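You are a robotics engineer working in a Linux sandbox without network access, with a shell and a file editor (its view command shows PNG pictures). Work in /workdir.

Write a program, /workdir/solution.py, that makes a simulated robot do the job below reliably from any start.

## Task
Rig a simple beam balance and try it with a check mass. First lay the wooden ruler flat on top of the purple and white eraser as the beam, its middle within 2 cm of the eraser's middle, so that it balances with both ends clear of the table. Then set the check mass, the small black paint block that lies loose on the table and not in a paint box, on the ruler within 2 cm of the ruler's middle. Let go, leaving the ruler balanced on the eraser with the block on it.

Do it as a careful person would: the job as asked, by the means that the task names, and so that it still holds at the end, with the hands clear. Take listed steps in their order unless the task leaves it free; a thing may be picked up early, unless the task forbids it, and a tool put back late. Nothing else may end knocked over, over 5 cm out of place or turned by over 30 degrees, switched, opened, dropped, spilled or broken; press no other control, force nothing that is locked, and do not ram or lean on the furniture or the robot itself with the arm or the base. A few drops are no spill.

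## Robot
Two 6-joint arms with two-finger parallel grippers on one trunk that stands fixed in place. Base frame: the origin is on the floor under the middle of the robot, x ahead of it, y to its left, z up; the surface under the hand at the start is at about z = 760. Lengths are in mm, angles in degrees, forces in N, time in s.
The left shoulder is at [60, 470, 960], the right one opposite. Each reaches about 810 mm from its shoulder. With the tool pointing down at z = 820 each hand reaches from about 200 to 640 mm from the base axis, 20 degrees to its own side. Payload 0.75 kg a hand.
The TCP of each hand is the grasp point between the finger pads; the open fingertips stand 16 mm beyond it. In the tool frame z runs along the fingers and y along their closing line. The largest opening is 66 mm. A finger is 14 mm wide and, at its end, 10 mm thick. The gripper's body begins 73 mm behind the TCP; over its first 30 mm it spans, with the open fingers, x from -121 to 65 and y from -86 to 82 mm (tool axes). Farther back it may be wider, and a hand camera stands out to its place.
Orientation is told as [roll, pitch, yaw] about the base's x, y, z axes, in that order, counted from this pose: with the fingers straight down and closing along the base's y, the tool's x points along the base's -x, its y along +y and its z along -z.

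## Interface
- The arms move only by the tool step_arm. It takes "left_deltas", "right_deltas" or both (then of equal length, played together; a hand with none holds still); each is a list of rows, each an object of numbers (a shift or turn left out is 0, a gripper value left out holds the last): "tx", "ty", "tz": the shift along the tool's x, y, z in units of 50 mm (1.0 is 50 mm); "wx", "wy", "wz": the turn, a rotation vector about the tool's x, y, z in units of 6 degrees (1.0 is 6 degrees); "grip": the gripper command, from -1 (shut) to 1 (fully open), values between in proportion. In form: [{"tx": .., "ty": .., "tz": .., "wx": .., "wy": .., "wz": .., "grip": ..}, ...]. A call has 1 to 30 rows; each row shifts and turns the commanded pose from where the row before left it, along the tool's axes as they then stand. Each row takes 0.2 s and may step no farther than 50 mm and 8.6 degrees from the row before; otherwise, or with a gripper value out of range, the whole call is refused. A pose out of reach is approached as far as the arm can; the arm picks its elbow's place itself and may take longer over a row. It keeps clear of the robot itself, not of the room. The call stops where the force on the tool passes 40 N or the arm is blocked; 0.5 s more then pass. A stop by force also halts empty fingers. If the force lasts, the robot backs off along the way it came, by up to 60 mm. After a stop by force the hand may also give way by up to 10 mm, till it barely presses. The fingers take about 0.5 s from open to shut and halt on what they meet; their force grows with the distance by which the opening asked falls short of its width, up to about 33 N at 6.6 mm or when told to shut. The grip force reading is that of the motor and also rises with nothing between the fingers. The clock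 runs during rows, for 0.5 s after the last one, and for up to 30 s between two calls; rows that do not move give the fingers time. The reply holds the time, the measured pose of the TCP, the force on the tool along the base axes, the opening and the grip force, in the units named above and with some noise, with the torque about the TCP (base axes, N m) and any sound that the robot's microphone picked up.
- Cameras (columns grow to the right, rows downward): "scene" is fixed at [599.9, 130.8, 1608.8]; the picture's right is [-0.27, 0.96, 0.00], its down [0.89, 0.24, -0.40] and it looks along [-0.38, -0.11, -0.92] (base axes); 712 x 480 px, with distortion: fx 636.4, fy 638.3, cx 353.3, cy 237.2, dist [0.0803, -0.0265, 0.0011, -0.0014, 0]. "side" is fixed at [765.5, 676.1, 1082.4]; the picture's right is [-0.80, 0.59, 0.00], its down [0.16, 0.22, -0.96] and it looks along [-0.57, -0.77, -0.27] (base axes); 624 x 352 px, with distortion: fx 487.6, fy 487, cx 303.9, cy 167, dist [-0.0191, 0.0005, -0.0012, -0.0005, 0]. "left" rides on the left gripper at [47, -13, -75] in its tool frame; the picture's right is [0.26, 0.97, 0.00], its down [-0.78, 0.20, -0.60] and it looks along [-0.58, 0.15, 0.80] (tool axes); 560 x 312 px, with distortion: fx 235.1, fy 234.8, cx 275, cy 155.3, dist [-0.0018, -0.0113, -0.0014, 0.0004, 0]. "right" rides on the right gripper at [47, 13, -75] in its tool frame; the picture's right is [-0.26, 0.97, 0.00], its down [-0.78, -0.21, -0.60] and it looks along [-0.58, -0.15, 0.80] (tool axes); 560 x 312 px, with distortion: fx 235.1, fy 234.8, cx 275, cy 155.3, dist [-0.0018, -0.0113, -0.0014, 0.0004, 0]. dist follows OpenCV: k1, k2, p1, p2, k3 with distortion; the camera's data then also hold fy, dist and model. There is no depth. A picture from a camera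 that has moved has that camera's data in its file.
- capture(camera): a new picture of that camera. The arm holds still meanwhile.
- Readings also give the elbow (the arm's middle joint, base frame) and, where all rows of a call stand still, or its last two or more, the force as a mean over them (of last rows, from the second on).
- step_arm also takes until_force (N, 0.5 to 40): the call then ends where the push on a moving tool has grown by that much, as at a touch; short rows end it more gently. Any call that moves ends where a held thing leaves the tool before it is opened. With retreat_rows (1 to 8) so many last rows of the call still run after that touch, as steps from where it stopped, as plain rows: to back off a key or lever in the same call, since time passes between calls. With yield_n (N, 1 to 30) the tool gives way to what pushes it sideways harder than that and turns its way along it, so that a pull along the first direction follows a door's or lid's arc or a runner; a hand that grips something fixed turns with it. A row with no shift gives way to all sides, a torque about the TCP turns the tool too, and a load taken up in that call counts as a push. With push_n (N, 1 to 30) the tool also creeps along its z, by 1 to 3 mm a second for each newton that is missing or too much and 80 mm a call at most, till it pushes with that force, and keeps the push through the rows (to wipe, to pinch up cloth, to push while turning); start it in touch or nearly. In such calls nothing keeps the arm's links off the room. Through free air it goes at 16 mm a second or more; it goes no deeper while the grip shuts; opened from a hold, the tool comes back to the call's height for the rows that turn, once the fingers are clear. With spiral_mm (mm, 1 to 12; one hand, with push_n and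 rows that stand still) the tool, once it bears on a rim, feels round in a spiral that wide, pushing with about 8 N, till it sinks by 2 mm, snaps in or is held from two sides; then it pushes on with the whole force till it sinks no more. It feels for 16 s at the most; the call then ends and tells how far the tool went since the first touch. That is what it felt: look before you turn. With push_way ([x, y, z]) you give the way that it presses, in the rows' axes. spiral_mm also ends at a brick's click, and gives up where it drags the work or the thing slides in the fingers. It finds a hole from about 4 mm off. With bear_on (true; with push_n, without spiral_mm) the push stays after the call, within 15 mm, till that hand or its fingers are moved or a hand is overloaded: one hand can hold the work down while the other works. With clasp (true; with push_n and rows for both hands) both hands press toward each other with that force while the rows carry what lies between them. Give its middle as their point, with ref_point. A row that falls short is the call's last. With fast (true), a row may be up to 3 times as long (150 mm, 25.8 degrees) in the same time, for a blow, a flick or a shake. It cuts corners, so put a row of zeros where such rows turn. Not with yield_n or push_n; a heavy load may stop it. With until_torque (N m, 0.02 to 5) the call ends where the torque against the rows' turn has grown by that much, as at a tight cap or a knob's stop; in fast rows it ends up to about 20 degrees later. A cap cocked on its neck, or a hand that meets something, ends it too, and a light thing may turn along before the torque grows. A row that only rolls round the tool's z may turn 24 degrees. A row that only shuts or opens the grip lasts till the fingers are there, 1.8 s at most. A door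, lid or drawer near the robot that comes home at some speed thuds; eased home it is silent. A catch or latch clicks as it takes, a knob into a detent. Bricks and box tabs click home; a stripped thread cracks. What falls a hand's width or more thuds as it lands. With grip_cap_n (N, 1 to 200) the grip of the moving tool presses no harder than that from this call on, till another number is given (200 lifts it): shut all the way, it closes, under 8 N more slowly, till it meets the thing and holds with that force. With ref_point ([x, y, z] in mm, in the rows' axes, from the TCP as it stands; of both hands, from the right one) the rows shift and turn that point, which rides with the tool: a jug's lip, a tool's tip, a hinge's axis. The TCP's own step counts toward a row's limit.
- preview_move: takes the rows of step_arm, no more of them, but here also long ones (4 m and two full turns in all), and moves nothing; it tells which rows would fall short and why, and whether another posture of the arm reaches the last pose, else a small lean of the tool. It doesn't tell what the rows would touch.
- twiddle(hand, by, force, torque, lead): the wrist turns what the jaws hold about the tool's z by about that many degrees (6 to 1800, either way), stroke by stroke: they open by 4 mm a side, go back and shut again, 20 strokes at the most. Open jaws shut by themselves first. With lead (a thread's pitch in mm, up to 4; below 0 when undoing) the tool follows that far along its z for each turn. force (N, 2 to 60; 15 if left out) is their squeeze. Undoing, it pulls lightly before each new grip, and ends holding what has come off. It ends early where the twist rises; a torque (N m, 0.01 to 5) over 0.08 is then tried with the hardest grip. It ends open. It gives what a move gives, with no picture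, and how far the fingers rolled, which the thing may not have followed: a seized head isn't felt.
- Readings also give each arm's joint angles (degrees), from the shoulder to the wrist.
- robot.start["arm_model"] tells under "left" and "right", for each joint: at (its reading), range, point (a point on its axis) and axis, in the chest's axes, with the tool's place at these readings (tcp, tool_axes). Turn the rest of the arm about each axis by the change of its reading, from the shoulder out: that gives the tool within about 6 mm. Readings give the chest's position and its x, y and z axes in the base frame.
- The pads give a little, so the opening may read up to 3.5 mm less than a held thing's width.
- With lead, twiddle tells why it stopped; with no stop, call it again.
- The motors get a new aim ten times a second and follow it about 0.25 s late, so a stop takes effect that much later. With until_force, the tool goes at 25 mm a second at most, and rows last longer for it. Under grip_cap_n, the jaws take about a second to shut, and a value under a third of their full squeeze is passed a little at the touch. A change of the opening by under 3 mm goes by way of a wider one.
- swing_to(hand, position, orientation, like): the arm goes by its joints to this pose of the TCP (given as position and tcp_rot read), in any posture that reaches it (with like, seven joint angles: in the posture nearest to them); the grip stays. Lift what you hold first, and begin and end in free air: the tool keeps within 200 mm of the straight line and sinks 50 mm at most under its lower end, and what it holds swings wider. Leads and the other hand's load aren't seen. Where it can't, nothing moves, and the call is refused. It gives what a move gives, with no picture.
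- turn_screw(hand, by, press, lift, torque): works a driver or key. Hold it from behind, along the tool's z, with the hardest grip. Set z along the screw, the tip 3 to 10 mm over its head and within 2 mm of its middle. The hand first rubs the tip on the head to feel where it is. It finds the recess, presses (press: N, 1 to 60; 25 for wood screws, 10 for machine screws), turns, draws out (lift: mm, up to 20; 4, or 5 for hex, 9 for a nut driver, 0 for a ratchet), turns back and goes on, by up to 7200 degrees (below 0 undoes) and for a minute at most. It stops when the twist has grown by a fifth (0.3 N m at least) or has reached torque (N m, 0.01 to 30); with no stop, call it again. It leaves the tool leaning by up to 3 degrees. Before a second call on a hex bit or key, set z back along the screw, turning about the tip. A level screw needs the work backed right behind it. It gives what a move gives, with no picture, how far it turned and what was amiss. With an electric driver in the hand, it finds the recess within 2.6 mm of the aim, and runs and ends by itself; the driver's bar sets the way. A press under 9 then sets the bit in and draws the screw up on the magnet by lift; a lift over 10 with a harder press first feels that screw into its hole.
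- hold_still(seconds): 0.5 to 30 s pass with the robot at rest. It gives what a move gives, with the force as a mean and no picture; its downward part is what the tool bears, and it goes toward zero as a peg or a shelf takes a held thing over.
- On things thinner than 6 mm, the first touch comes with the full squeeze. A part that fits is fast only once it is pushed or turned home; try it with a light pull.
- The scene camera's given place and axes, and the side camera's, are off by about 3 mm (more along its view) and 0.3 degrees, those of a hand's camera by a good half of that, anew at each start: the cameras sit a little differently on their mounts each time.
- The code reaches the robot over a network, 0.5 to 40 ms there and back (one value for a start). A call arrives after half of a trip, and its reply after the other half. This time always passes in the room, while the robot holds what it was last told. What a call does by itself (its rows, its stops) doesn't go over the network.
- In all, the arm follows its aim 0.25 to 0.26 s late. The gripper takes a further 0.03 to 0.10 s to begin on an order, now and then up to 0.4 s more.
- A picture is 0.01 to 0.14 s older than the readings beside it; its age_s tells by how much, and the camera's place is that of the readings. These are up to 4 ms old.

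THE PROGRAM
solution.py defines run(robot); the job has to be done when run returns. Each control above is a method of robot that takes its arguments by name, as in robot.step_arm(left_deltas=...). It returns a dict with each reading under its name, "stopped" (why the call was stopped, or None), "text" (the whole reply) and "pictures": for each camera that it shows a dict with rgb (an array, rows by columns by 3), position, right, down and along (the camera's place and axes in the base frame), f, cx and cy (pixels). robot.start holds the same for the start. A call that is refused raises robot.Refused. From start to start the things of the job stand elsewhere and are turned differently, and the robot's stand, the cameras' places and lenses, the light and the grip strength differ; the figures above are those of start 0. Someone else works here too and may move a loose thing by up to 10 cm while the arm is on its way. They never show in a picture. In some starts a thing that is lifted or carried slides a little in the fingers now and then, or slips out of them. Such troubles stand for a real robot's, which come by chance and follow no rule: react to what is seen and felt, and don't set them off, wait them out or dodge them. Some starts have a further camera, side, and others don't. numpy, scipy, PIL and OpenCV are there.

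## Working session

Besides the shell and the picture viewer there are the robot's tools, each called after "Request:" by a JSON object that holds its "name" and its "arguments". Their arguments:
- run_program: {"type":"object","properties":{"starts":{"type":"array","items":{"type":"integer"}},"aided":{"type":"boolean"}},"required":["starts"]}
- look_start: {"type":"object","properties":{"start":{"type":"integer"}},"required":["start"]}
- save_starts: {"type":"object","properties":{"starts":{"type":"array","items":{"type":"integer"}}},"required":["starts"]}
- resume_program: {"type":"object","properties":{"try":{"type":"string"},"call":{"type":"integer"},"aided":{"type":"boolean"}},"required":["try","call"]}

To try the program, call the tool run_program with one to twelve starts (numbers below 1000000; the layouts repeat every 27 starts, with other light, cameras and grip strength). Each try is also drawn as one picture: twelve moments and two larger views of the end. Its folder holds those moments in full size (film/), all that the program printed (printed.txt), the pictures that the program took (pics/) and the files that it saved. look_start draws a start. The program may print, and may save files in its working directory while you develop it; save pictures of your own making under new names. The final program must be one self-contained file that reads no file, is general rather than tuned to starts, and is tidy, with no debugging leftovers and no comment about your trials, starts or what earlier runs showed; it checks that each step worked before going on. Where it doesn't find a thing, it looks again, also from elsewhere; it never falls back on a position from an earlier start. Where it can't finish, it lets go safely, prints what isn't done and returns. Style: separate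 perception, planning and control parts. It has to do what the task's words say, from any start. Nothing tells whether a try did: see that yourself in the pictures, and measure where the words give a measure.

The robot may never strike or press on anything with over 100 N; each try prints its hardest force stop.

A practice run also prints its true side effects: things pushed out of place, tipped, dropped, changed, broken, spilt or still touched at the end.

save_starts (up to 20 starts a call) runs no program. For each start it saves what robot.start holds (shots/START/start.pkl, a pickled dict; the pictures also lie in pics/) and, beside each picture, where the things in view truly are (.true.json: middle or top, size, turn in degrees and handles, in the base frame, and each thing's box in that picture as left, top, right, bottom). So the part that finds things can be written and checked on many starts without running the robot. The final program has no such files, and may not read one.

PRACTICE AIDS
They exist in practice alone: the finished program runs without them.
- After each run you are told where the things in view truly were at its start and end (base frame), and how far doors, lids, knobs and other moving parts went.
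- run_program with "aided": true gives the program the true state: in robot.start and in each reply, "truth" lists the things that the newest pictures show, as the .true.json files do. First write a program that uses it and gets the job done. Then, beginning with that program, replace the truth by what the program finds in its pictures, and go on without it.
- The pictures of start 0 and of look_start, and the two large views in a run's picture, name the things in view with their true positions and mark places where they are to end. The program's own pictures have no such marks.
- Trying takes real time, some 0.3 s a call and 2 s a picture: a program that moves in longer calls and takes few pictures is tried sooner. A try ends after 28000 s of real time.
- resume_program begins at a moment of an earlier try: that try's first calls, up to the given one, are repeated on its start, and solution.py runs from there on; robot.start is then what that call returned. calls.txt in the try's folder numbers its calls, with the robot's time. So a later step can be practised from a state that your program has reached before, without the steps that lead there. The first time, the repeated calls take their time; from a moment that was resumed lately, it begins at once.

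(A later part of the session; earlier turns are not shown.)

```bash
cd /workdir && cat src/c_planning.py src/d_control.py
```

```text
# ======================================================================================== planning

TIPS_TO_WRIST = 216.0
WRIST_REACH = 586.0
PLATFORM_FRONT_X = 175.0
RELAY_COST = 8.0
FAILURE_COST = 4.0
VIEW_DISTANCE, VIEW_HEIGHT, VIEW_LEAN = 65.0, 125.0, 17.0


@dataclass
class Grasp:
    """The hand's heading is `turn` from the thing's; it stands `offset` short of its middle and leans forward."""
    hand: str
    turn: float
    offset: float
    lean: float

    def width(self, thing):
        return thing.size[1] if self.turn % 180 == 0 else thing.size[0]

    def resembles(self, hand, grasps):
        return (hand == self.hand) & (grasps[:, 0] == self.turn) & (np.abs(grasps[:, 1] - self.offset) < 15.0)

    def tips_pose(self, thing):
        """Where the fingertips' midpoint is when they are level with the thing's underside."""
        position = [*(-self.offset * direction(self.turn)), -thing.size[2] / 2]
        return thing.pose @ make_pose(position, turn("yz", [-self.lean, self.turn]) @ TOOL_DOWN)


@dataclass
class Transfer:
    grasp: Grasp
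    target: Thing
    support: str


def grasp_choices(kind):
    """Rows of turn, offset and lean, and how much each is disliked."""
    if kind == "ruler":
        axes = (0, 180), np.arange(-60, 61, 10), np.arange(-12, 13, 4)
    else:
        axes = (0, 90, 180, 270), (0,), np.arange(-15, 26, 5)
    rows = np.stack(np.meshgrid(*axes), axis=-1).reshape(-1, 3).astype(float)
    lean_cost = (rows[:, 2] / (6.0 if kind == "ruler" else 14.0)) ** 2
    return rows, (rows[:, 1] / 20) ** 2 + lean_cost + 0.3 * (rows[:, 0] % 180 != 0)


def points_about(xy, heading, local):
    """Points given along and across a heading, for any number of places; they get the last axis but one."""
    along, across = direction(heading)[..., None, :], direction(heading + 90.0)[..., None, :]
    return xy[..., None, :] + local[..., :1] * along + local[..., 1:] * across


def footprint(kind):
    length, width, _ = SIZES[kind]
    return np.array([[x, y] for x in np.linspace(-length / 2, length / 2, int(length / 12) + 1)
                     for y in (-width / 2, width / 2)])


def closeness(clutter, name, points, near, far):
    """1 where the points come within `near` of something, falling to 0 at `far`."""
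    return ramp(clutter.gap(name, points).min(axis=-1), far, near) ** 2


class Planner:
    """Chooses hand, grasp and heading for moving one thing, by way of the table if no hand reaches both ends.

    A place is a row of x, y and the thing's heading.
    """

    def __init__(self, clutter, kind):
        self.clutter, self.kind = clutter, kind
        self.others = [name for name in SIZES if name != kind]

    def hand_cost(self, hand, places, grasps, ignoring=()):
        """For every place and grasp: the cost of reaching it and of the room that the gripper needs."""
        turns, offsets, leans = grasps.T
        heading = wrap(places[:, 2:] + turns)
        tips = places[:, None, :2] - offsets[:, None] * direction(heading)
        wrist = tips - (TIPS_TO_WRIST * np.sin(np.radians(leans)))[:, None] * direction(heading) - SHOULDERS[hand][:2]
        reach = np.hypot(np.linalg.norm(wrist, axis=-1), 60.0)
        roll = heading - np.degrees(np.arctan2(wrist[..., 1], wrist[..., 0]))
        cost = 3 * ramp(reach, WRIST_REACH - 35, WRIST_REACH) ** 2 + 4 * ramp(np.abs(heading), 70, 130) ** 2
        half_width = np.where(turns % 180 == 0, SIZES[self.kind][1], SIZES[self.kind][0]) / 2
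        fingers = np.array([[x, y] for x in (-7, 7) for y in (-1, 1)]) * np.stack(
            [np.ones_like(turns), half_width + 18], axis=-1)[:, None]
        fingers = points_about(tips, heading, fingers)
        for name in ["low"] + [other for other in self.others if other not in ignoring]:
            cost += 12 * closeness(self.clutter, name, fingers, 0, 18)
        body = points_about(tips, heading, np.array([[120, 0], [60, -85], [60, 85], [-65, 0]]))
        cost += closeness(self.clutter, "tall", body, 0, 30)
        cost += 10 * ramp(body[..., 0].min(axis=-1), PLATFORM_FRONT_X + 10, PLATFORM_FRONT_X - 60) * (np.abs(leans) > 5)
        return np.where((reach > WRIST_REACH) | (np.abs(roll) > 162) | (np.abs(heading) > 130), np.inf, cost)

    def lying_cost(self, places, ignoring=()):
        """How little room the thing would have at each place."""
        points = points_about(places[:, :2], places[:, 2], footprint(self.kind))
        cost = 1.5 * closeness(self.clutter, "doubtful", points, 0, 15)
        cost += 15 * closeness(self.clutter, "low", points, 0, 25) + 30 * closeness(self.clutter, "tall", points, 5, 35)
        for name in self.others:
            if name not in ignoring:
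                cost += 30 * closeness(self.clutter, name, points, 0, 30) + 2 * closeness(self.clutter, name, points, 0, 80)
        return cost + 50 * ramp(points[..., 0].min(axis=-1), PLATFORM_FRONT_X + 35, PLATFORM_FRONT_X + 10)

    def carrying_cost(self, start, places, grasps):
        """For every place and grasp: the turn on the way there and what the thing would sweep over."""
        cost = np.zeros((len(places), len(grasps)))
        share = np.linspace(0.1, 0.9, 9)
        for grasp_turn in np.unique(grasps[:, 0]):
            swing = wrap(places[:, 2] + grasp_turn) - wrap(start[2] + grasp_turn)
            xy = start[:2] + share[:, None] * (places[:, None, :2] - start[:2])
            points = points_about(xy, start[2] + share * swing[:, None], footprint(self.kind)[[0, 1, -2, -1]])
            points = points.reshape(len(places), -1, 2)
            swept = 20 * closeness(self.clutter, "tall", points, 5, 30)
            swept += 50 * ramp(points[..., 0].min(axis=-1), PLATFORM_FRONT_X + 25, PLATFORM_FRONT_X + 5)
            cost[:, grasps[:, 0] == grasp_turn] = (swept + (swing / 120) ** 2)[:, None]
        return cost

    def goal_places(self, support):
        """Centred on the support; lying along it gives the widest base to rest on."""
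        headings = support.heading + np.arange(0.0, 360.0, 5.0)
        places = np.column_stack([np.tile(support.centre[:2], (len(headings), 1)), headings])
        cost = 2 * np.sin(np.radians(headings - support.heading)) ** 2
        return places, cost + self.lying_cost(places, ignoring=(support.kind, "eraser"))

    def table_places(self):
        """Places on the table between the arms, no nearer to its edge than things already lie."""
        nearest = np.clip(min(thing.centre[0] for thing in self.clutter.things.values()), 310, 350)
        axes = np.arange(nearest, 460, 15), np.arange(-150, 151, 15), np.arange(0, 360, 15)
        places = np.stack(np.meshgrid(*axes), axis=-1).reshape(-1, 3).astype(float)
        cost = RELAY_COST + self.lying_cost(places)
        if self.kind == "ruler":
            cost += 2 * np.cos(np.radians(places[:, 2])) ** 2
        return places[cost < RELAY_COST + 20], cost[cost < RELAY_COST + 20]

    def viewpoints(self, thing):
        """For each hand, the better first: a pose from which its camera sees all of the thing, from the side."""
        turns = np.arange(0.0, 360.0, 15.0)
        stances = np.array([[angle, VIEW_DISTANCE, VIEW_LEAN] for angle in turns])
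        place = np.array([[*thing.centre[:2], thing.heading]])
        dislike = 8 * np.cos(np.radians(turns)) ** 2
        costs = {hand: dislike + self.hand_cost(hand, place, stances, SIZES)[0] for hand in HANDS}
        level = lying(thing.kind, thing.centre, thing.heading, TABLE_Z + VIEW_HEIGHT)
        return [(hand, Grasp(hand, *stances[costs[hand].argmin()]).tips_pose(level))
                for hand in sorted(HANDS, key=lambda hand: costs[hand].min()) if costs[hand].min() < 40]

    def plan(self, thing, support, held=None, failed=()):
        """The next move of a thing toward its support, or just to a free place if that is None.

        held is the grasp if the thing is in a hand already; grasps like those that have failed are disliked.
        """
        grasps, dislike = grasp_choices(self.kind)
        start = np.array([*thing.centre[:2], thing.heading])
        spots, spot_cost = self.table_places()
        options = []
        if support is None:
            spot_cost = spot_cost + 30 * closeness(self.clutter, self.kind, points_about(
                spots[:, :2], spots[:, 2], footprint(self.kind)), 0, 50)
        else:
            goals, goal_cost = self.goal_places(support)
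            on_goal = (support.kind, "eraser")
            finish = {hand: (self.hand_cost(hand, goals, grasps, on_goal) + goal_cost[:, None]).min(axis=0) + dislike
                      for hand in HANDS}
            spot_cost = spot_cost + np.min([(self.hand_cost(hand, spots, grasps) + finish[hand]).min(axis=1)
                                            for hand in HANDS], axis=0)
            options.append((goals, goal_cost, on_goal, support.top, support.kind))
        options.append((spots, spot_cost, (), TABLE_Z, "table"))

        if held is not None:
            grasps, dislike = np.array([[held.turn, held.offset, held.lean]]), np.zeros(1)
        best_cost, best = np.inf, None
        for hand in HANDS if held is None else (held.hand,):
            taking = dislike + (self.hand_cost(hand, start[None], grasps)[0] if held is None else 0.0)
            for grasp in failed:
                taking = taking + FAILURE_COST * grasp.resembles(hand, grasps)
            for places, place_cost, ignoring, level, name in options:
                cost = (taking + place_cost[:, None] + self.hand_cost(hand, places, grasps, ignoring)
                        + self.carrying_cost(start, places, grasps))
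                if cost.size and cost.min() < best_cost:
                    place, grasp = np.unravel_index(cost.argmin(), cost.shape)
                    best_cost = cost.min()
                    best = Transfer(Grasp(hand, *grasps[grasp]),
                                    lying(self.kind, places[place], places[place, 2], level), name)
        self.cost = best_cost  # DEV
        return best


# ========================================================================================= control

PARKING = {"left": np.array([300.0, 510.0, 1000.0]), "right": np.array([300.0, -510.0, 1000.0])}
TRAVEL_Z = TABLE_Z + 130.0
SINK_STEP = 2.0
STIFFNESS = 1.0  # N per mm, up and down at the hand


class Interrupted(Exception):
    """A step did not go as planned; the job looks again and takes it from there."""


def roll_pitch_yaw(pose):
    return Rotation.from_matrix(pose[:3, :3] @ TOOL_DOWN).as_euler("xyz", degrees=True)


def at_height(pose, z):
    return shifted(pose, [0.0, 0.0, z - pose[2, 3]])


def tcp_of(tips):
    return shifted(tips, -TCP_TO_TIPS * tips[:3, 2])


def row_between(start, end):
    """The step_arm row that takes the fingertips from one pose to another."""
    step = np.linalg.inv(tcp_of(start)) @ tcp_of(end)
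    values = [*(step[:3, 3] / 50.0), *(Rotation.from_matrix(step[:3, :3]).as_rotvec(degrees=True) / 6.0)]
    return dict(zip(("tx", "ty", "tz", "wx", "wy", "wz"), map(float, values)))


class Arm:
    """One arm, steered by the pose of the midpoint of its fingertips in the scene camera's map.

    error is how far that pose is from its reading, table_z the height at which the fingertips last
    met the table, and load what the hand holds, in the fingertips' frame.
    """

    def __init__(self, robot, hand):
        self.robot, self.hand = robot, hand
        self.error = np.zeros(6)
        self.located_at = None
        self.table_z = TABLE_Z
        self.load = None
        self._note(robot.start)

    def _note(self, reply):
        tcp = make_pose(reply[f"{self.hand}_position"], turn("xyz", reply[f"{self.hand}_tcp_rot"]) @ TOOL_DOWN)
        self.reading = shifted(tcp, TCP_TO_TIPS * tcp[:3, 2])
        self.gap = reply[f"{self.hand}_finger_gap"]
        self.support = reply.get(f"{self.hand}_mean force", reply[f"{self.hand}_ft_force"])[2]

    @property
    def pose(self):
        return nudged(self.reading, self.error)

    @property
    def height(self):
        return self.pose[2, 3]

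    @property
    def carried(self):
        return replace(self.load, pose=self.pose @ self.load.pose)

    def note_load(self, thing):
        self.load = replace(thing, pose=np.linalg.inv(self.pose) @ thing.pose)

    def play(self, rows):
        for first in range(0, len(rows), 30):
            try:
                reply = self.robot.step_arm(**{f"{self.hand}_deltas": rows[first:first + 30]})
            except self.robot.Refused as reason:
                raise Interrupted(f"a move of the {self.hand} hand was refused: {reason}") from reason
            self._note(reply)
            dev_step(self, reply, len(rows))  # DEV
            if self.load is not None and self.gap < 6.0:
                self.load = None
                raise Interrupted(f"the {self.hand} hand has lost its load")
            if reply["stopped"]:
                raise Interrupted(f"the {self.hand} hand was stopped: {reply['stopped']}")

    def move(self, goal, stride=35.0):
        """One smooth straight move. Where the joints' friction turns round, it ends up to 2 cm off in height."""
        start, goal = self.reading, nudged(goal, -self.error)
        shift, swing = goal[:3, 3] - start[:3, 3], roll_pitch_yaw(goal) - roll_pitch_yaw(start)
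        count = int(1.5 * max(np.linalg.norm(shift) / stride, np.linalg.norm(swing) / (stride / 5))) + 1
        share = np.linspace(0.0, 1.0, count + 1)
        path = [make_pose(start[:3, 3] + s * shift, turn("xyz", roll_pitch_yaw(start) + s * swing) @ TOOL_DOWN)
                for s in share * share * (3 - 2 * share)]
        self.play([row_between(a, b) for a, b in zip(path, path[1:])] + [{}])

    def travel(self, goal):
        """Go up, across and down, clear of everything on the table."""
        if np.linalg.norm(goal[:2, 3] - self.pose[:2, 3]) > 30:
            if self.height < TRAVEL_Z - 25:
                self.move(at_height(self.pose, TRAVEL_Z))
            self.move(at_height(goal, max(TRAVEL_Z, goal[2, 3])))
        self.move(goal)

    def park(self):
        if np.linalg.norm(self.pose[:3, 3] - PARKING[self.hand]) > 40:
            self.travel(make_pose(PARKING[self.hand], TOOL_DOWN))

    def distance_from(self, line):
        """How far the hand is off the vertical through a pose; a degree of turn counts as 2 mm."""
        return max(np.linalg.norm(line[:2, 3] - self.pose[:2, 3]), 2 * np.linalg.norm(rotation_between(self.pose, line)))

    def approach(self, line, height):
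        """Come down to a height on the vertical through a pose, keeping higher while still beside it."""
        for _ in range(6):
            beside = self.distance_from(line)
            if self.height < height + 3.0 and beside < 2.5:
                return
            self.move(at_height(line, np.clip(self.height, height - 4.0, height + min(beside, 15.0))), stride=20.0)
        if self.height > height + 10.0 or self.distance_from(line) > 6.0:
            raise Interrupted(f"the {self.hand} hand cannot get where it should")

    def sink(self, line, lowest):
        """Go down in small steps until something bears the hand or it is this low. Returns whether something does."""
        lag, free = 0.0, self.support
        while self.height > lowest:
            before = self.height
            self.move(at_height(line, before - SINK_STEP))
            short = SINK_STEP - (before - self.height)
            lag = max(0.0, lag + short - 0.2)
            if short < SINK_STEP / 2:
                free = max(free, self.support)
            if lag > 16.0 or (lag > 5.0 and self.support > max(free, 4.0) + 3.0):
                return True
        return False

    def ease_off(self, support=-1.0):
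        """Stop pressing down, without moving: only the shoulder's aim goes up, within the play of its friction."""
        lever = self.reading[:3, 3] - SHOULDERS[self.hand]
        rise = np.clip((self.support - support) / STIFFNESS, 0.0, 18.0)
        swing = np.cross(lever, [0.0, 0.0, 1.0]) * rise / (lever[:2] @ lever[:2])
        self.move(nudged(self.pose, np.concatenate([np.cross(swing, lever), np.degrees(swing)])))

    def rise(self, height):
        """Go straight up to a height. Small steps keep the hand from swerving while the friction turns round."""
        line = self.pose
        self.ease_off(support=-4.0)
        step = np.clip((height - line[2, 3]) / 2, 1.5, 4.0)
        for _ in range(16):
            if self.height > min(height - 1.0, line[2, 3] + 4.0):
                break
            self.move(at_height(line, self.height + step))
        if self.height < height - 3.0:
            self.move(at_height(line, height), stride=15.0)

    def set_opening(self, opening, rows=1):
        if opening > 0:
            self.load = None
        openings = np.linspace(self.gap, opening, rows + 1)[1:]
        self.play([{"grip": float(np.clip(2 * value / FULL_OPENING - 1, -1, 1))} for value in openings] + [{}, {}])

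    def look(self, scene, things):
        """Take a picture, and learn from it how far the hand truly is from its reading.

        Where the picture shows too few stains and the last lesson is from elsewhere, look again from higher up.
        """
        for attempt in range(4):
            if attempt:
                self.rise(self.height + 35.0)
            reply = self.robot.capture(camera=self.hand)
            view = View(reply["pictures"][self.hand])
            mount = np.linalg.inv(self.reading) @ view.pose
            view.pose = self.pose @ mount
            view.mark_off_table([*things] + ([] if self.load is None else [self.carried]))
            near = self.located_at is not None and self.distance_from(self.located_at) < 30.0
            located = locate_camera(view, scene, near)
            if located:
                true = self.located_at = view.pose @ np.linalg.inv(mount)
                self.error = np.concatenate([true[:3, 3] - self.reading[:3, 3], rotation_between(self.reading, true)])
            dev_look(self, reply, view, things, located)  # DEV
            if located or near:
                return view
        raise Interrupted(f"the {self.hand} hand's camera does not find its place")
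```

```bash
cd /workdir && cat src/e_job.py
```

```text
# ============================================================================================= job

HOVER_HEIGHT = 70.0
CARRY_Z = TABLE_Z + 38.0
CENTRED = 15.0
ROUNDS = 25
LOOKOUTS = [(hand, make_pose([x, side * y, TABLE_Z + 190.0], turn("z", side * heading) @ TOOL_DOWN))
            for x, y, heading in ((400.0, 160.0, 0.0), (290.0, 120.0, 0.0), (400.0, 320.0, -90.0), (490.0, 250.0, 0.0))
            for hand, side in zip(HANDS, (1, -1))]


class CannotFinish(Exception):
    """Nothing more can be done for the job."""


class Job:
    def __init__(self, robot):
        self.robot = robot
        self.arms = {hand: Arm(robot, hand) for hand in HANDS}
        self.scene = None
        self.things = {}
        self.found_in = {}
        self.failed_picks = []
        self.lookouts = cycle(LOOKOUTS)

    # --- Looking.

    def scene_view(self):
        reply = self.robot.capture(camera="scene")
        dev_scene(reply)  # DEV
        return View(reply["pictures"]["scene"])

    def planner(self, kind):
        return Planner(Clutter(self.scene, self.things), kind)

    def bring(self, hand, pose):
        """Bring a hand to a pose, with the other one out of its way."""
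        self.arms[HANDS[1 - HANDS.index(hand)]].park()
        self.arms[hand].travel(pose)

    def failed_grasps(self, thing):
        """The grasps that have failed on this thing at this place."""
        return [grasp for tried, grasp in self.failed_picks if tried.kind == thing.kind and tried.distance_to(thing) < 10.0]

    def note(self, thing, view):
        self.things[thing.kind], self.found_in[thing.kind] = thing, view
        self.scene.mark_off_table([thing])

    def search(self, kind):
        """Look with the hands' cameras for a thing that the scene camera does not show."""
        for hand, pose in islice(self.lookouts, len(LOOKOUTS)):
            try:
                self.bring(hand, pose)
                view = self.arms[hand].look(self.scene, self.things.values())
            except Interrupted as reason:
                print(f"Looking from elsewhere: {reason}.")
                continue
            thing = find_thing(view, kind)
            if thing is not None:
                return self.note(thing, view)
        raise CannotFinish(f"the {kind} is nowhere to be seen")

    def survey(self):
        """Find all things anew. Only an eraser that the ruler hides is taken to be where it was last seen."""
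        for arm in self.arms.values():
            arm.park()
        self.scene = self.scene_view()
        last_seen, self.things = self.things.get("eraser"), {}
        for thing in [find_thing(self.scene, kind) for kind in SIZES]:
            if thing is not None and len(self.failed_grasps(thing)) < 2:
                self.note(thing, self.scene)
        if "ruler" not in self.things:
            self.search("ruler")
        ruler = self.things["ruler"]
        if "eraser" not in self.things and last_seen is not None and ruler.is_near(last_seen, 8.0):
            self.things["eraser"] = last_seen
        if any(kind not in self.things or ruler.is_near(self.things[kind], 8.0) for kind in ("eraser", "block")):
            self.inspect()
        if "eraser" not in self.things and self.things["ruler"].lies_flat_at(TABLE_Z):
            self.search("eraser")
        if "block" not in self.things and self.beam_is_rigged():
            self.search("block")
            self.inspect()

    def watch_ruler(self):
        """Look at the ruler from the side, several times in case it rocks. Returns it at its steepest, and a view."""
        for hand, pose in self.planner("ruler").viewpoints(self.things["ruler"]):
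            self.bring(hand, pose)
            views = [self.arms[hand].look(self.scene, self.things.values()) for _ in range(3)]
            fits = [fit_level(self.found_in["ruler"], view, self.things["ruler"]) for view in views]
            [dev_thing("inspect", *fit) for fit in fits]  # DEV
            sightings = [ruler for ruler, share in fits if share > 0.6]
            if sightings:
                return max(sightings, key=lambda ruler: ruler.tilt), views[-1]
        raise Interrupted("it is not to be seen how the ruler lies")

    def inspect(self):
        """Learn how high the ruler lies, and what is under it and on it."""
        ruler, view = self.watch_ruler()
        for level in (TABLE_Z, BEAM_Z):
            if ruler.lies_flat_at(level):
                ruler = lying("ruler", self.found_in["ruler"].at_level(ruler, level).centre, ruler.heading, level)
        self.things["ruler"] = ruler
        if "eraser" in self.things:
            eraser, share = fit_thing([self.scene.behind(ruler), view.behind(ruler)], self.things["eraser"], SAME_LEVEL)
            dev_thing("inspect", eraser, share)  # DEV
            if share > 0.75:
                self.things["eraser"] = eraser
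        if "block" in self.things and ruler.is_near(self.things["block"], 15.0):
            block, share = fit_level(self.found_in["block"], view, self.things["block"])
            dev_thing("inspect", block, share)  # DEV
            levels = [TABLE_Z] + [thing.top_at(block.centre) for thing in self.things.values()
                                  if thing.kind != "block" and thing.gap_to(block.centre[:2]) < 2.0]
            level = min(levels, key=lambda z: abs(z - block.bottom))
            self.things["block"] = lying("block", self.found_in["block"].at_level(block, level).centre, block.heading, level)

    def confirm(self, arm, kind, least_share=0.6):
        """Measure a thing afresh from close by. It must still be about where it was."""
        views = [arm.look(self.scene, self.things.values())]
        if kind == "ruler":
            views.append(self.scene_view())
        may_rock = kind == "ruler" and not self.things[kind].lies_flat_at(TABLE_Z)
        thing, share = fit_thing(views, self.things[kind], ROCKING if may_rock else SAME_LEVEL, 15.0 if may_rock else 6.0)
        dev_thing("confirm", thing, share)  # DEV
        if share < least_share:
            raise Interrupted(f"the {kind} is not where it was seen")
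        self.things[kind] = thing
        return thing

    def check_carry(self, arm, support):
        """See how a carried ruler sits in the fingers, and that the load's support is still in place."""
        others = [thing for thing in self.things.values() if thing.kind != arm.load.kind]
        views = [arm.look(self.scene, others), self.scene_view()]
        if arm.load.kind == "ruler":
            ruler, share = fit_thing(views, arm.carried, IN_HAND, reach=15.0)
            dev_thing("held", ruler, share)  # DEV
            if share > 0.6:
                arm.note_load(ruler)
                dev_hold(arm.load.pose)  # DEV
            for view in views:
                eraser, known = find_thing(view.behind(ruler), "eraser"), self.things.get("eraser")
                if eraser is not None and (known is None or eraser.distance_to(known) > 8.0):
                    self.things["eraser"] = eraser
                    raise Interrupted("the eraser has been moved")
        elif support == "ruler":
            beam, share = fit_thing(views, self.things["ruler"], SAME_LEVEL)
            dev_thing("beam", beam, share)  # DEV
            if share < 0.6:
                del self.things["ruler"]
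                raise Interrupted("the ruler is no longer where it was")

    # --- Handling.

    def pick(self, kind, grasp):
        """Take a thing up. On the table, the fingers feel their way down to it."""
        def line():
            return grasp.tips_pose(lying(kind, self.things[kind].centre, self.things[kind].heading, floor))

        arm, thing = self.arms[grasp.hand], self.things[kind]
        floor = TABLE_Z if kind == "ruler" else thing.bottom
        corner = FINGER_WIDTH / 2 * abs(np.sin(np.radians(grasp.lean)))
        self.bring(grasp.hand, at_height(line(), floor + HOVER_HEIGHT))
        self.confirm(arm, kind)
        arm.set_opening(grasp.width(thing) + 24.0)
        for clearance in (32.0, 10.0):
            arm.approach(line(), thing.top + corner + clearance)
        self.confirm(arm, kind)
        arm.approach(line(), floor + corner + 10.0)
        if floor > TABLE_Z:
            arm.sink(line(), arm.table_z + floor - TABLE_Z + corner + 6.0)
        elif not arm.sink(line(), floor - 8.0):
            raise Interrupted("the fingers do not find the table")
        elif arm.height > floor + corner + 8.0:
            raise Interrupted(f"something is in the fingers' way to the {kind}")
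        else:
            arm.table_z = arm.height - corner
            if kind == "block":
                arm.rise(arm.height + 3.0)
            else:
                arm.ease_off(support=3.0)
        thing = self.confirm(arm, kind, least_share=0.6 if kind == "ruler" else 0.35)
        arm.set_opening(0.0, rows=4)
        if abs(arm.gap - grasp.width(thing) + 1.5) > 4.0:
            raise Interrupted(f"the fingers have missed the {kind}")
        arm.note_load(thing)
        arm.load.pose[1, 3] = 0.0
        dev_hold(arm.load.pose)  # DEV

    def put(self, transfer):
        """Carry the load low over the table to its target, lower it without pressing and let go."""
        def goal():
            return transfer.target.pose @ np.linalg.inv(arm.load.pose)

        arm = self.arms[transfer.grasp.hand]
        carrying = goal()[2, 3] + CARRY_Z - transfer.target.bottom
        arm.rise(carrying)
        arm.move(at_height(goal(), carrying), stride=20.0)
        for clearance in (12.0, 7.0):
            self.check_carry(arm, transfer.support)
            arm.approach(goal(), max(goal()[2, 3], TABLE_Z) + clearance)
        if arm.sink(goal(), goal()[2, 3] + 1.5):
            arm.ease_off()
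        print("   released", arm.pose[:3, 3] - goal()[:3, 3])  # DEV
        self.let_go(arm)

    @staticmethod
    def let_go(arm):
        width = arm.gap
        arm.set_opening(width + 8.0, rows=2)
        arm.set_opening(width + 24.0, rows=2)
        arm.rise(arm.height + 50.0)
        arm.set_opening(FULL_OPENING)

    def shift(self, kind, support):
        """Move a thing onto its support or a stage nearer to it; without a support, to a free place."""
        origin = self.things[kind]
        transfer = self.planner(kind).plan(origin, self.things.get(support), failed=self.failed_grasps(origin))
        if transfer is None:
            raise CannotFinish(f"neither hand can move the {kind}")
        dev_plan(transfer)  # DEV
        grasp, arm = transfer.grasp, self.arms[transfer.grasp.hand]
        try:
            self.pick(kind, grasp)
        except Interrupted:
            self.failed_picks.append((origin, grasp))
            raise
        self.failed_picks.clear()
        for _ in range(4):
            try:
                return self.put(transfer)
            except Interrupted as reason:
                if arm.load is None:
                    raise
                print(f"Planning anew: {reason}.")
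            transfer = None
            if support in self.things:
                transfer = self.planner(kind).plan(arm.carried, self.things[support], grasp)
            if transfer is None:
                transfer = Transfer(grasp, lying(kind, origin.centre, origin.heading), "table")
            dev_plan(transfer)  # DEV
        raise Interrupted(f"the {kind} cannot be set down as planned")

    def back_off(self):
        """Set down what a hand still holds, where it is, and raise the open hands."""
        for arm in self.arms.values():
            for _ in range(3):
                try:
                    if arm.load is not None:
                        arm.sink(arm.pose, TABLE_Z - 5.0)
                    if arm.load is not None or arm.height < TABLE_Z + 50.0:
                        arm.ease_off()
                        self.let_go(arm)
                    elif arm.gap < FULL_OPENING - 3.0:
                        arm.set_opening(FULL_OPENING)
                    break
                except Interrupted as reason:
                    print(f"While backing off: {reason}.")

    # --- Deciding.

    def beam_is_rigged(self):
        ruler, eraser = self.things["ruler"], self.things.get("eraser")
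        return eraser is not None and ruler.lies_flat_at(BEAM_Z) and ruler.distance_to(eraser) < CENTRED

    def block_is_on_ruler(self):
        ruler, block = self.things["ruler"], self.things.get("block")
        return block is not None and ruler.gap_to(block.centre[:2]) == 0.0 and block.bottom > TABLE_Z + 2.0

    def next_move(self):
        """The thing to move and its support (None: a free place), or None if the job is done."""
        ruler = self.things["ruler"]
        if self.beam_is_rigged():
            done = self.block_is_on_ruler() and self.things["block"].distance_to(ruler) < CENTRED
            return None if done else ("block", "ruler")
        if self.block_is_on_ruler():
            return "block", None
        if not ruler.lies_flat_at(TABLE_Z):
            return "ruler", None
        return "ruler", "eraser"

    def work(self):
        for _ in range(ROUNDS):
            try:
                self.survey()
                move = self.next_move()
                if move is None:
                    return
                self.shift(*move)
            except Interrupted as reason:
                print(f"Looking again: {reason}.")
                self.back_off()
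        raise CannotFinish("too many attempts have gone wrong")

    def run(self):
        try:
            self.work()
            ruler = self.things["ruler"]
            print(f"Done: the ruler is balanced {ruler.distance_to(self.things['eraser']):.0f} mm off the eraser's "
                  f"middle, with the block {ruler.distance_to(self.things['block']):.0f} mm off its own.")
        except CannotFinish as reason:
            rigged = "ruler" in self.things and self.beam_is_rigged()
            print(f"Not done, as {reason}: " + ("the block is not set on the balanced ruler." if rigged else
                                                "the ruler is not balanced on the eraser, nor the block set on it."))
        self.back_off()
        for arm in self.arms.values():
            try:
                arm.park()
            except Interrupted as reason:
                print(f"Not parked: {reason}.")


def run(robot):
    try:  # DEV
        Job(robot).run()
    finally:  # DEV
        dev_save()  # DEV
```

```bash
cd /workdir && for r in 009_start6 009_start39; do echo == $r; ls runs/$r; grep -v '^   \. ' runs/$r/dev.txt | cut -c1-150 | head -90; done; cat dev/hooks.py
```

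```text
== 009_start6
calls.txt
dev.txt
film
film.png
log.pkl
pics
printed.txt
solution.py
      TRUE ruler [262.0, -2.0, 761.0] 81.0 0
      TRUE eraser [358.0, -22.0, 766.0] 121.0 0
      TRUE block [334.0, -153.0, 765.0] -32.0 0
  SCENE 0
   FIND ruler [259.5  -0.5 761.5] hd 80.6 tilt 0.0 1.0 1.0
   FIND eraser [356.4 -21.0 766.0] hd 123.1 tilt 0.0 1.0 0.86
   FIND block [ 330.3 -151.7  765.0] hd 57.8 tilt 0.0 1.0 0.98
PLAN ruler left turn/offset/lean 180.0 10.0 4.0 -> eraser [356.4 -21.0 773.5] 118
  LOOK 1 left True 0.96 0.03 2.0 err [-5.4 -0.6  1.6 -1.3 -0.1  0.7] at [255.7   4.0 836.8]
  SCENE 2
   CONFIRM ruler [259.4  -0.5 761.5] hd 80.5 tilt 0.0 1.0
      TRUE ruler [246.0, -60.0, 761.0] 81.0 0
  LOOK 3 left True 0.9 0.07 0.0 err [-4.8 -0.5  1.1 -1.4 -0.1  0.6] at [262.1   9.9 773.1]
  SCENE 4
   CONFIRM ruler [252.6  -0.6 761.5] hd 80.9 tilt 0.0 0.44
Looking again: the ruler is not where it was seen.
  SCENE 5
   FIND ruler [243.4 -58.8 761.5] hd 81.0 tilt 0.0 1.0 0.91
   FIND eraser [356.4 -21.0 766.0] hd 123.0 tilt 0.0 1.0 0.86
   FIND block [ 330.3 -151.7  765.0] hd 57.7 tilt 0.0 1.0 0.98
PLAN ruler left turn/offset/lean 180.0 10.0 4.0 -> eraser [356.4 -21.0 773.5] 118
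  LOOK 6 left True 0.95 0.03 2.0 err [-6.0 -0.4  1.4 -1.2  0.0  0.6] at [243.5 -51.9 835.3]
  SCENE 7
   CONFIRM ruler [243.1 -58.7 761.5] hd 81.0 tilt 0.0 1.0
  LOOK 8 left True 0.96 0.09 0.0 err [-5.9 -0.3  0.8 -1.3 -0.1  0.7] at [245.4 -47.4 774.6]
  SCENE 9
   CONFIRM ruler [243.2 -58.6 761.5] hd 81.0 tilt 0.0 1.0
  LOOK 10 left True 0.94 0.12 0.0 err [-6.0 -0.3  1.1 -1.2 -0.1  0.8] at [245.0 -49.3 763.1]
  SCENE 11
   CONFIRM ruler [243.0 -58.5 761.5] hd 81.0 tilt 0.0 1.0
      TRUE ruler [247.0, -62.0, 762.0] 81.0 0
   HOLD [-7.3  0.0  2.0] [-179.7    4.6    0.3]
      TRUE ruler [247.0, -63.0, 762.0] 81.0 0
      TRUE ruler [245.0, -60.0, 762.0] 81.0 0
      TRUE ruler [246.0, -62.0, 764.0] 81.0 0
      TRUE ruler [246.0, -63.0, 768.0] 81.0 1
      TRUE ruler [246.0, -60.0, 796.0] 81.0 0
      TRUE ruler [360.0, -31.0, 824.0] 118.0 2
  LOOK 12 left True 0.89 0.03 2.0 err [-7.1  0.7  1.6 -1.3 -0.3  0.6] at [352.8 -20.3 826.2]
  SCENE 13
      TRUE ruler [360.0, -31.0, 825.0] 118.0 2
   HELD ruler [357.7 -30.6 823.4] hd 117.6 tilt 2.5 0.96
   HOLD [-10.9  -0.4   4.2] [-179.6    4.7    0.1]
      TRUE ruler [361.0, -26.0, 801.0] 118.0 1
      TRUE ruler [359.0, -21.0, 790.0] 118.0 1
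      TRUE ruler [358.0, -19.0, 783.0] 118.0 1
  LOOK 14 left True 0.92 0.05 0.0 err [-7.2  0.5  1.7 -1.2 -0.3  0.7] at [350.4  -8.9 785.6]
  SCENE 15
   HELD ruler [355.0 -17.8 783.1] hd 118.2 tilt 0.4 0.98
   HOLD [-9.9 -0.1  3.2] [-179.5    4.9    0.1]
      TRUE ruler [359.0, -21.0, 783.0] 118.0 1
      TRUE ruler [360.0, -23.0, 783.0] 118.0 1
      TRUE ruler [361.0, -25.0, 783.0] 118.0 1
      TRUE ruler [360.0, -24.0, 781.0] 118.0 1
      TRUE ruler [359.0, -23.0, 779.0] 118.0 1
      TRUE ruler [359.0, -22.0, 778.0] 118.0 1
      TRUE ruler [359.0, -21.0, 774.0] 118.0 1
   released [-0.8  1.6  0.6]
      TRUE ruler [359.0, -21.0, 773.0] 118.0 0
  SCENE 16
   FIND ruler [360.3 -20.4 761.5] hd 117.9 tilt 0.0 1.0 0.93
   FIND block [ 330.3 -151.7  765.0] hd 57.7 tilt 0.0 1.0 0.98
  LOOK 17 right True 0.94 0.01 2.0 err [ 0.2 16.3  2.1 -1.4 -5.4  3.6] at [302.8 -33.2 889.2]
  LOOK 18 right True 0.95 0.01 0.0 err [ 0.2 16.3  2.2 -1.4 -5.4  3.6] at [302.8 -33.2 889.2]
  LOOK 19 right True 0.95 0.01 0.0 err [ 0.2 16.2  2.2 -1.4 -5.4  3.6] at [302.8 -33.3 889.2]
   INSPECT ruler [356.0 -19.8 772.4] hd 118.0 tilt 0.2 1.0
   INSPECT ruler [356.0 -19.8 772.5] hd 118.0 tilt 0.2 1.0
   INSPECT ruler [356.0 -19.8 772.5] hd 118.0 tilt 0.2 1.0
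   INSPECT eraser [356.4 -21.0 766.0] hd 123.0 tilt 0.0 0.0
PLAN block right turn/offset/lean 270.0 0.0 0.0 -> ruler [355.6 -19.6 780.0] 113
  LOOK 20 right True 0.96 0.02 2.0 err [ 3.2  4.9 -4.7 -3.3 -4.4  4.2] at [ 336.2 -160.0  838.9]
   CONFIRM block [ 330.7 -151.5  765.0] hd 58.2 tilt 0.0 0.87
  LOOK 21 right True 0.95 0.05 0.0 err [ 0.9  6.3 -5.1 -2.8 -4.0  5.0] at [ 328.2 -149.9  780.2]
   CONFIRM block [ 330.4 -151.6  765.0] hd 58.2 tilt 0.0 0.98
  LOOK 22 right True 0.95 0.07 0.0 err [ 0.4  6.8 -5.5 -2.7 -3.9  5.2] at [ 331.9 -151.2  759.7]
   CONFIRM block [ 330.4 -151.5  765.0] hd 58.1 tilt 0.0 0.91
      TRUE block [334.0, -151.0, 765.0] -31.0 0
   HOLD [ 1.7  0.0 -4.0] [-179.9   -0.7   90.5]
      TRUE block [335.0, -151.0, 766.0] -31.0 0
      TRUE block [334.0, -151.0, 768.0] -31.0 0
      TRUE block [334.0, -151.0, 772.0] -31.0 0
      TRUE block [334.0, -153.0, 803.0] -31.0 1
      TRUE block [365.0, -17.0, 821.0] 21.0 3
  LOOK 23 right True 0.9 0.03 2.0 err [ 1.4  8.9 -4.8 -3.0 -5.3  2.9] at [364.2 -14.7 817.5]
  SCENE 24
   BEAM ruler [355.2 -19.1 773.5] hd 118.0 tilt 0.0 1.0
      TRUE block [357.0, -18.0, 803.0] 25.0 1
      TRUE block [358.0, -21.0, 795.0] 24.0 0
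      TRUE block [358.0, -22.0, 793.0] 24.0 0
  LOOK 25 right True 0.9 0.04 0.0 err [ 0.4  8.5 -5.7 -3.0 -5.2  3.2] at [356.4 -19.4 789.3]
== 009_start39
calls.txt
dev.txt
film
film.png
log.pkl
pics
printed.txt
solution.py
      TRUE ruler [338.0, 61.0, 761.0] 74.0 0
      TRUE eraser [451.0, 146.0, 766.0] 105.0 0
      TRUE block [471.0, -197.0, 765.0] 82.0 0
  SCENE 0
   FIND ruler [341.7  48.5 761.5] hd 73.7 tilt 0.0 1.0 1.0
   FIND eraser [454.3 133.1 766.0] hd 104.1 tilt 0.0 0.98 0.87
   FIND block [ 474.1 -209.2  765.0] hd -8.6 tilt 0.0 1.0 0.99
PLAN ruler left turn/offset/lean 0.0 0.0 0.0 -> eraser [454.3 133.1 773.5] 79
  LOOK 1 left True 0.83 0.03 2.0 err [  2.2 -19.1  -1.9   0.9  -2.7  -3.7] at [346.6  25.9 832.2]
  SCENE 2
   CONFIRM ruler [341.4  48.4 761.5] hd 73.7 tilt 0.0 1.0
  LOOK 3 left True 0.78 0.08 0.0 err [  2.0 -19.1  -2.3   0.8  -2.5  -4.3] at [340.6  49.5 771.7]
  SCENE 4
   CONFIRM ruler [341.2  48.0 761.5] hd 73.7 tilt 0.0 1.0
  LOOK 5 left True 0.69 0.13 0.0 err [  1.8 -18.9  -1.9   0.8  -2.5  -4.4] at [341.5  47.8 759.9]
  SCENE 6
   CONFIRM ruler [341.2  48.1 761.5] hd 73.7 tilt 0.0 1.0
      TRUE ruler [342.0, 59.0, 762.0] 74.0 1
   HOLD [-2.3  0.0 -1.2] [-179.1    0.6 -179.5]
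      TRUE ruler [341.0, 59.0, 764.0] 74.0 1
      TRUE ruler [339.0, 62.0, 766.0] 74.0 0
      TRUE ruler [341.0, 61.0, 768.0] 74.0 1
      TRUE ruler [342.0, 59.0, 801.0] 74.0 1
      TRUE ruler [455.0, 140.0, 819.0] 80.0 2
  LOOK 7 left True 0.91 0.06 2.0 err [  2.2 -18.7  -1.5   1.6  -2.4  -3.8] at [457.1 124.5 817.2]
  SCENE 8
      TRUE ruler [456.0, 140.0, 819.0] 80.0 2
   HELD ruler [458.5 128.5 817.2] hd 79.7 tilt 1.6 0.99
   HOLD [-4.2 -0.6 -0.1] [-179.1    0.6 -179.8]
      TRUE ruler [454.0, 142.0, 799.0] 79.0 1
      TRUE ruler [451.0, 146.0, 790.0] 79.0 0
      TRUE ruler [450.0, 146.0, 786.0] 79.0 0
      TRUE ruler [451.0, 145.0, 785.0] 79.0 0
  LOOK 9 left True 0.87 0.11 0.0 err [  2.3 -18.6  -1.7   1.5  -2.3  -4.0] at [452.9 129.7 783.3]
  SCENE 10
      TRUE ruler [451.0, 144.0, 785.0] 79.0 0
   HELD ruler [454.0 132.2 784.6] hd 78.8 tilt 0.3 1.0
   HOLD [-2.6 -0.6 -1.3] [-179.2    0.4 -179.7]
      TRUE ruler [454.0, 142.0, 785.0] 79.0 1
      TRUE ruler [451.0, 144.0, 781.0] 79.0 1
      TRUE ruler [450.0, 146.0, 780.0] 79.0 1
      TRUE ruler [450.0, 147.0, 777.0] 79.0 1
      TRUE ruler [451.0, 146.0, 774.0] 79.0 1
   released [-0.2  0.0 -0.3]
      TRUE ruler [451.0, 146.0, 773.0] 79.0 0
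  SCENE 11
   FIND ruler [455.9 136.6 761.5] hd 79.2 tilt 0.0 0.99 0.81
   FIND block [ 474.2 -209.3  765.0] hd 170.8 tilt 0.0 1.0 0.99
  LOOK 12 left True 0.83 0.02 2.0 err [  2.5 -19.5  -0.8   1.8  -2.8  -4.0] at [394.7 147.2 887.8]
  LOOK 13 left True 0.82 0.02 0.0 err [  2.5 -19.6  -0.9   1.8  -2.8  -4.0] at [394.6 147.1 887.7]
  LOOK 14 left True 0.83 0.02 0.0 err [  2.5 -19.6  -0.9   1.8  -2.8  -4.0] at [394.7 147.1 887.7]
   INSPECT ruler [455.2 132.9 771.6] hd 79.1 tilt 0.2 0.99
   INSPECT ruler [455.2 132.8 771.7] hd 79.1 tilt 0.2 0.99
   INSPECT ruler [455.2 132.8 771.6] hd 79.0 tilt 0.2 0.99
   INSPECT eraser [455.2 133.3 766.0] hd 104.8 tilt 0.0 0.3
PLAN block right turn/offset/lean 180.0 0.0 0.0 -> table [350.0   0.0 765.0] 165
  LOOK 15 right True 0.98 0.03 2.0 err [  3.3 -11.8  -2.9   0.0  -1.3   0.8] at [ 481.2 -219.2  832.8]
   CONFIRM block [ 474.0 -208.8  765.0] hd 171.8 tilt 0.0 0.85
  LOOK 16 right True 0.95 0.05 0.0 err [  3.0 -12.1  -3.0   0.2  -1.3   0.9] at [ 473.4 -208.7  782.9]
   CONFIRM block [ 473.8 -208.8  765.0] hd 170.9 tilt 0.0 0.87
  LOOK 17 right True 0.95 0.06 0.0 err [  2.7 -12.1  -2.6   0.2  -1.3   0.9] at [ 473.8 -208.6  760.0]
   CONFIRM block [ 473.9 -209.1  765.0] hd 169.4 tilt 0.0 0.76
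      TRUE block [472.0, -194.0, 766.0] 81.0 1
   HOLD [ 0.4  0.0 -3.4] [-179.6    0.5    1.7]
      TRUE block [472.0, -194.0, 767.0] 81.0 1
      TRUE block [472.0, -194.0, 770.0] 81.0 1
      TRUE block [472.0, -194.0, 773.0] 81.0 0
      TRUE block [472.0, -193.0, 804.0] 81.0 1
      TRUE block [352.0, 18.0, 826.0] 77.0 2
  LOOK 18 right True 0.91 0.03 2.0 err [  2.8 -11.1  -3.3   0.6  -1.1   0.8] at [355.4   3.7 820.6]
  SCENE 19
      TRUE block [349.0, 15.0, 789.0] 77.0 1
      TRUE block [347.0, 13.0, 780.0] 77.0 0
  LOOK 20 right True 0.96 0.05 0.0 err [  2.6 -11.2  -3.4   0.6  -1.1   0.8] at [350.7  -0.7 775.3]
  SCENE 21
      TRUE block [346.0, 13.0, 774.0] 77.0 0
      TRUE block [347.0, 15.0, 771.0] 76.0 1
      TRUE block [346.0, 14.0, 769.0] 76.0 1
      TRUE block [346.0, 14.0, 768.0] 77.0 1
      TRUE block [346.0, 14.0, 767.0] 77.0 1
   released [-0.4  0.4  0.2]
      TRUE block [346.0, 14.0, 765.0] 77.0 0
  SCENE 22
   FIND ruler [455.9 136.6 761.5] hd 79.2 tilt 0.0 0.99 0.82
   FIND block [352.7   0.1 765.0] hd -6.0 tilt 0.0 0.96 0.93
  LOOK 23 left True 0.81 0.02 0.0 err [  2.4 -19.0  -0.9   1.9  -2.9  -3.9] at [395.2 147.6 887.6]
  LOOK 24 left True 0.83 0.02 0.0 err [  2.4 -19.5  -0.8   1.8  -2.9  -4.0] at [395.1 147.2 887.6]
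  LOOK 25 left True 0.81 0.02 0.0 err [  2.4 -19.4  -0.8   1.8  -2.9  -4.0] at [395.1 147.3 887.6]
   INSPECT ruler [455.3 132.8 771.6] hd 79.1 tilt 0.2 0.99
   INSPECT ruler [455.3 132.8 771.6] hd 79.1 tilt 0.2 0.99


import pickle
np.set_printoptions(suppress=True, linewidth=220, precision=1, floatmode='fixed')
DEV_LOG = []
DEV_LINES = []
import builtins
def print(*a):
    line = ' '.join(map(str, a)); DEV_LINES.append(line)
    if not line.startswith((' ', 'PLAN')): builtins.print(line[:150])
DEV_NAMES = {'ruler': 'ruler', 'eraser': 'eraser', 'lamp black paint pan': 'block'}
DEV_LAST = {}
def dev_truth(reply):
    for t in reply.get('truth', []) or []:
        if t['name'] in DEV_NAMES and t['centre'][1] < 480 and t['centre'][0] < 640:
            v = (t['centre'], t['yaw'], t['tilt'])
            if DEV_LAST.get(t['name']) != v:
                DEV_LAST[t['name']] = v; print('      TRUE', DEV_NAMES[t['name']], *v)
def dev_step(arm, reply, n):
    print('   .', arm.hand[0], reply['time_s'], 'n', n, arm.pose[:3, 3], roll_pitch_yaw(arm.pose), 'F', reply[arm.hand + '_ft_force'], 'T', reply[arm.hand + '_torque'], 'gap', arm.gap, reply[arm.hand + '_finger_force'], reply['stopped'] or '', [l for l in reply['text'].split('\n') if 'sound' in l or 'heard' in l or 'short' in l] or '')
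    dev_truth(reply)
def dev_look(arm, reply, view, things, located):
    things = [*things] + ([] if arm.load is None else [arm.carried])
    print('  LOOK', len(DEV_LOG), arm.hand, located, *map(float, view.quality), 'err', arm.error, 'at', arm.pose[:3, 3])
    dev_truth(reply)
    DEV_LOG.append(dict(cam=arm.hand, pic=dict(reply['pictures'][arm.hand]), truth=reply.get('truth'), pose=view.pose, tips=arm.pose, reading=arm.reading, gap=arm.gap, things=[(t.kind, t.pose) for t in things], holding=arm.load is not None))
def dev_scene(reply):
    print('  SCENE', len(DEV_LOG)); dev_truth(reply)
    DEV_LOG.append(dict(cam='scene', pic=dict(reply['pictures']['scene']), truth=reply.get('truth')))
def dev_thing(tag, thing, shares, *more):
    print('  ', tag.upper(), thing.kind, thing.centre, f'hd {thing.heading:.1f} tilt {thing.tilt:.1f}', round(float(shares), 2), *[round(m, 2) for m in more])
def dev_hold(hold):
    print('   HOLD', hold[:3, 3], Rotation.from_matrix(hold[:3, :3]).as_euler('xyz', degrees=True))
def dev_save():
    pickle.dump(DEV_LOG, open('log.pkl', 'wb')); open('dev.txt', 'w').write('\n'.join(DEV_LINES) + '\n')
def dev_plan(t):
    print('PLAN', t.target.kind, t.grasp.hand, 'turn/offset/lean', t.grasp.turn, t.grasp.offset, t.grasp.lean, '->', t.support, t.target.centre, round(t.target.heading))
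```

```bash
cd /workdir && grep -h -i 'INSPECT' runs/009_*/dev.txt | cut -c1-150; for r in runs/009_*; do echo $r; grep -v '^   ' $r/printed.txt | cut -c1-200 | head -20; done
```

```text
   INSPECT ruler [381.4 -85.2 773.1] hd 165.5 tilt 0.3 0.99
   INSPECT ruler [381.3 -85.2 773.1] hd 165.5 tilt 0.4 0.99
   INSPECT ruler [381.4 -85.2 773.0] hd 165.5 tilt 0.4 0.99
   INSPECT eraser [380.6 -81.4 766.0] hd -170.3 tilt 0.0 0.18
   INSPECT ruler [381.4 -85.1 773.0] hd 165.5 tilt 0.4 0.99
   INSPECT ruler [381.4 -85.1 773.0] hd 165.5 tilt 0.4 0.98
   INSPECT ruler [381.4 -85.1 773.0] hd 165.5 tilt 0.4 0.99
   INSPECT eraser [380.7 -82.1 766.0] hd -172.1 tilt 0.0 0.12
   INSPECT block [383.2 -84.4 778.4] hd 155.8 tilt 2.1 1.0
   INSPECT ruler [440.0  20.2 772.9] hd 171.0 tilt 0.1 0.91
   INSPECT ruler [440.0  20.2 772.9] hd 171.0 tilt 0.1 0.91
   INSPECT ruler [440.0  20.2 772.9] hd 171.0 tilt 0.1 0.91
   INSPECT eraser [439.8  20.4 766.0] hd 1.0 tilt 0.0 0.0
   INSPECT ruler [439.9  20.3 772.9] hd 171.0 tilt 0.1 0.9
   INSPECT ruler [439.9  20.2 772.9] hd 171.0 tilt 0.1 0.9
   INSPECT ruler [439.9  20.2 772.9] hd 170.9 tilt 0.1 0.9
   INSPECT eraser [439.8  20.4 766.0] hd 1.0 tilt 0.0 0.0
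   INSPECT block [438.2  21.0 779.0] hd 153.8 tilt 3.3 0.99
   INSPECT ruler [455.2 132.9 771.6] hd 79.1 tilt 0.2 0.99
   INSPECT ruler [455.2 132.8 771.7] hd 79.1 tilt 0.2 0.99
   INSPECT ruler [455.2 132.8 771.6] hd 79.0 tilt 0.2 0.99
   INSPECT eraser [455.2 133.3 766.0] hd 104.8 tilt 0.0 0.3
   INSPECT ruler [455.3 132.8 771.6] hd 79.1 tilt 0.2 0.99
   INSPECT ruler [455.3 132.8 771.6] hd 79.1 tilt 0.2 0.99
   INSPECT ruler [455.3 132.8 771.6] hd 79.1 tilt 0.2 0.99
   INSPECT eraser [455.0 133.3 766.0] hd 104.2 tilt 0.0 0.36
   INSPECT ruler [455.4 132.8 771.6] hd 79.0 tilt 0.2 0.99
   INSPECT ruler [455.3 132.8 771.6] hd 79.1 tilt 0.2 0.99
   INSPECT ruler [455.3 132.8 771.6] hd 79.1 tilt 0.3 1.0
   INSPECT eraser [454.8 134.1 766.0] hd 104.2 tilt 0.0 0.6
   INSPECT block [455.9 130.9 779.2] hd 72.4 tilt 3.2 0.97
   INSPECT ruler [356.0 -19.8 772.4] hd 118.0 tilt 0.2 1.0
   INSPECT ruler [356.0 -19.8 772.5] hd 118.0 tilt 0.2 1.0
   INSPECT ruler [356.0 -19.8 772.5] hd 118.0 tilt 0.2 1.0
   INSPECT eraser [356.4 -21.0 766.0] hd 123.0 tilt 0.0 0.0
   INSPECT ruler [356.1 -19.8 772.4] hd 118.0 tilt 0.2 1.0
   INSPECT ruler [356.0 -19.7 772.5] hd 118.1 tilt 0.2 1.0
   INSPECT ruler [356.1 -19.8 772.3] hd 118.0 tilt 0.2 1.0
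   INSPECT eraser [356.4 -21.0 766.0] hd 123.0 tilt 0.0 0.0
   INSPECT block [355.8 -20.4 779.0] hd 112.8 tilt 1.4 1.0
   INSPECT ruler [478.0  89.3 771.3] hd 73.8 tilt 0.1 0.99
   INSPECT ruler [478.0  89.3 771.4] hd 73.8 tilt 0.1 0.99
   INSPECT ruler [478.1  89.3 771.2] hd 73.8 tilt 0.1 0.99
   INSPECT eraser [476.9  89.2 766.0] hd -138.6 tilt 0.0 1.0
   INSPECT ruler [478.0  89.3 771.3] hd 73.8 tilt 0.1 0.99
   INSPECT ruler [477.9  89.3 771.4] hd 73.8 tilt 0.1 0.99
   INSPECT ruler [477.9  89.4 771.4] hd 73.7 tilt 0.0 0.99
   INSPECT eraser [477.3  89.5 766.0] hd -138.4 tilt 0.0 0.96
   INSPECT ruler [478.0  89.3 771.3] hd 73.8 tilt 0.1 0.99
   INSPECT ruler [478.0  89.3 771.3] hd 73.8 tilt 0.1 0.99
   INSPECT ruler [478.0  89.3 771.3] hd 73.8 tilt 0.1 0.99
   INSPECT eraser [477.5  89.3 766.0] hd -138.4 tilt 0.0 1.0
   INSPECT block [482.1  88.2 775.4] hd 80.5 tilt 2.4 1.0
   INSPECT ruler [ 386.4 -117.1  773.5] hd 146.1 tilt 0.1 1.0
   INSPECT ruler [ 386.4 -117.0  773.4] hd 146.1 tilt 0.1 0.99
   INSPECT ruler [ 386.4 -117.0  773.4] hd 146.1 tilt 0.1 1.0
   INSPECT eraser [ 386.7 -116.0  766.0] hd 122.1 tilt 0.0 0.12
   INSPECT ruler [ 386.4 -117.1  773.4] hd 146.1 tilt 0.1 1.0
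   INSPECT ruler [ 386.5 -117.1  773.4] hd 146.1 tilt 0.1 1.0
   INSPECT ruler [ 386.5 -117.1  773.4] hd 146.1 tilt 0.1 1.0
   INSPECT eraser [ 387.0 -115.2  766.0] hd 121.4 tilt 0.0 0.0
   INSPECT block [ 385.0 -117.5  779.8] hd 152.4 tilt 0.1 1.0
runs/009_start16
Done: the ruler is balanced 0 mm off the eraser's middle, with the block 2 mm off its own.
runs/009_start3
Looking again: the ruler is not where it was seen.
Done: the ruler is balanced 0 mm off the eraser's middle, with the block 2 mm off its own.
runs/009_start39
Done: the ruler is balanced 1 mm off the eraser's middle, with the block 2 mm off its own.
runs/009_start6
Looking again: the ruler is not where it was seen.
Done: the ruler is balanced 2 mm off the eraser's middle, with the block 1 mm off its own.
runs/009_start7
Looking again: the ruler is not where it was seen.
Done: the ruler is balanced 0 mm off the eraser's middle, with the block 4 mm off its own.
runs/009_start9
Done: the ruler is balanced 2 mm off the eraser's middle, with the block 2 mm off its own.
```

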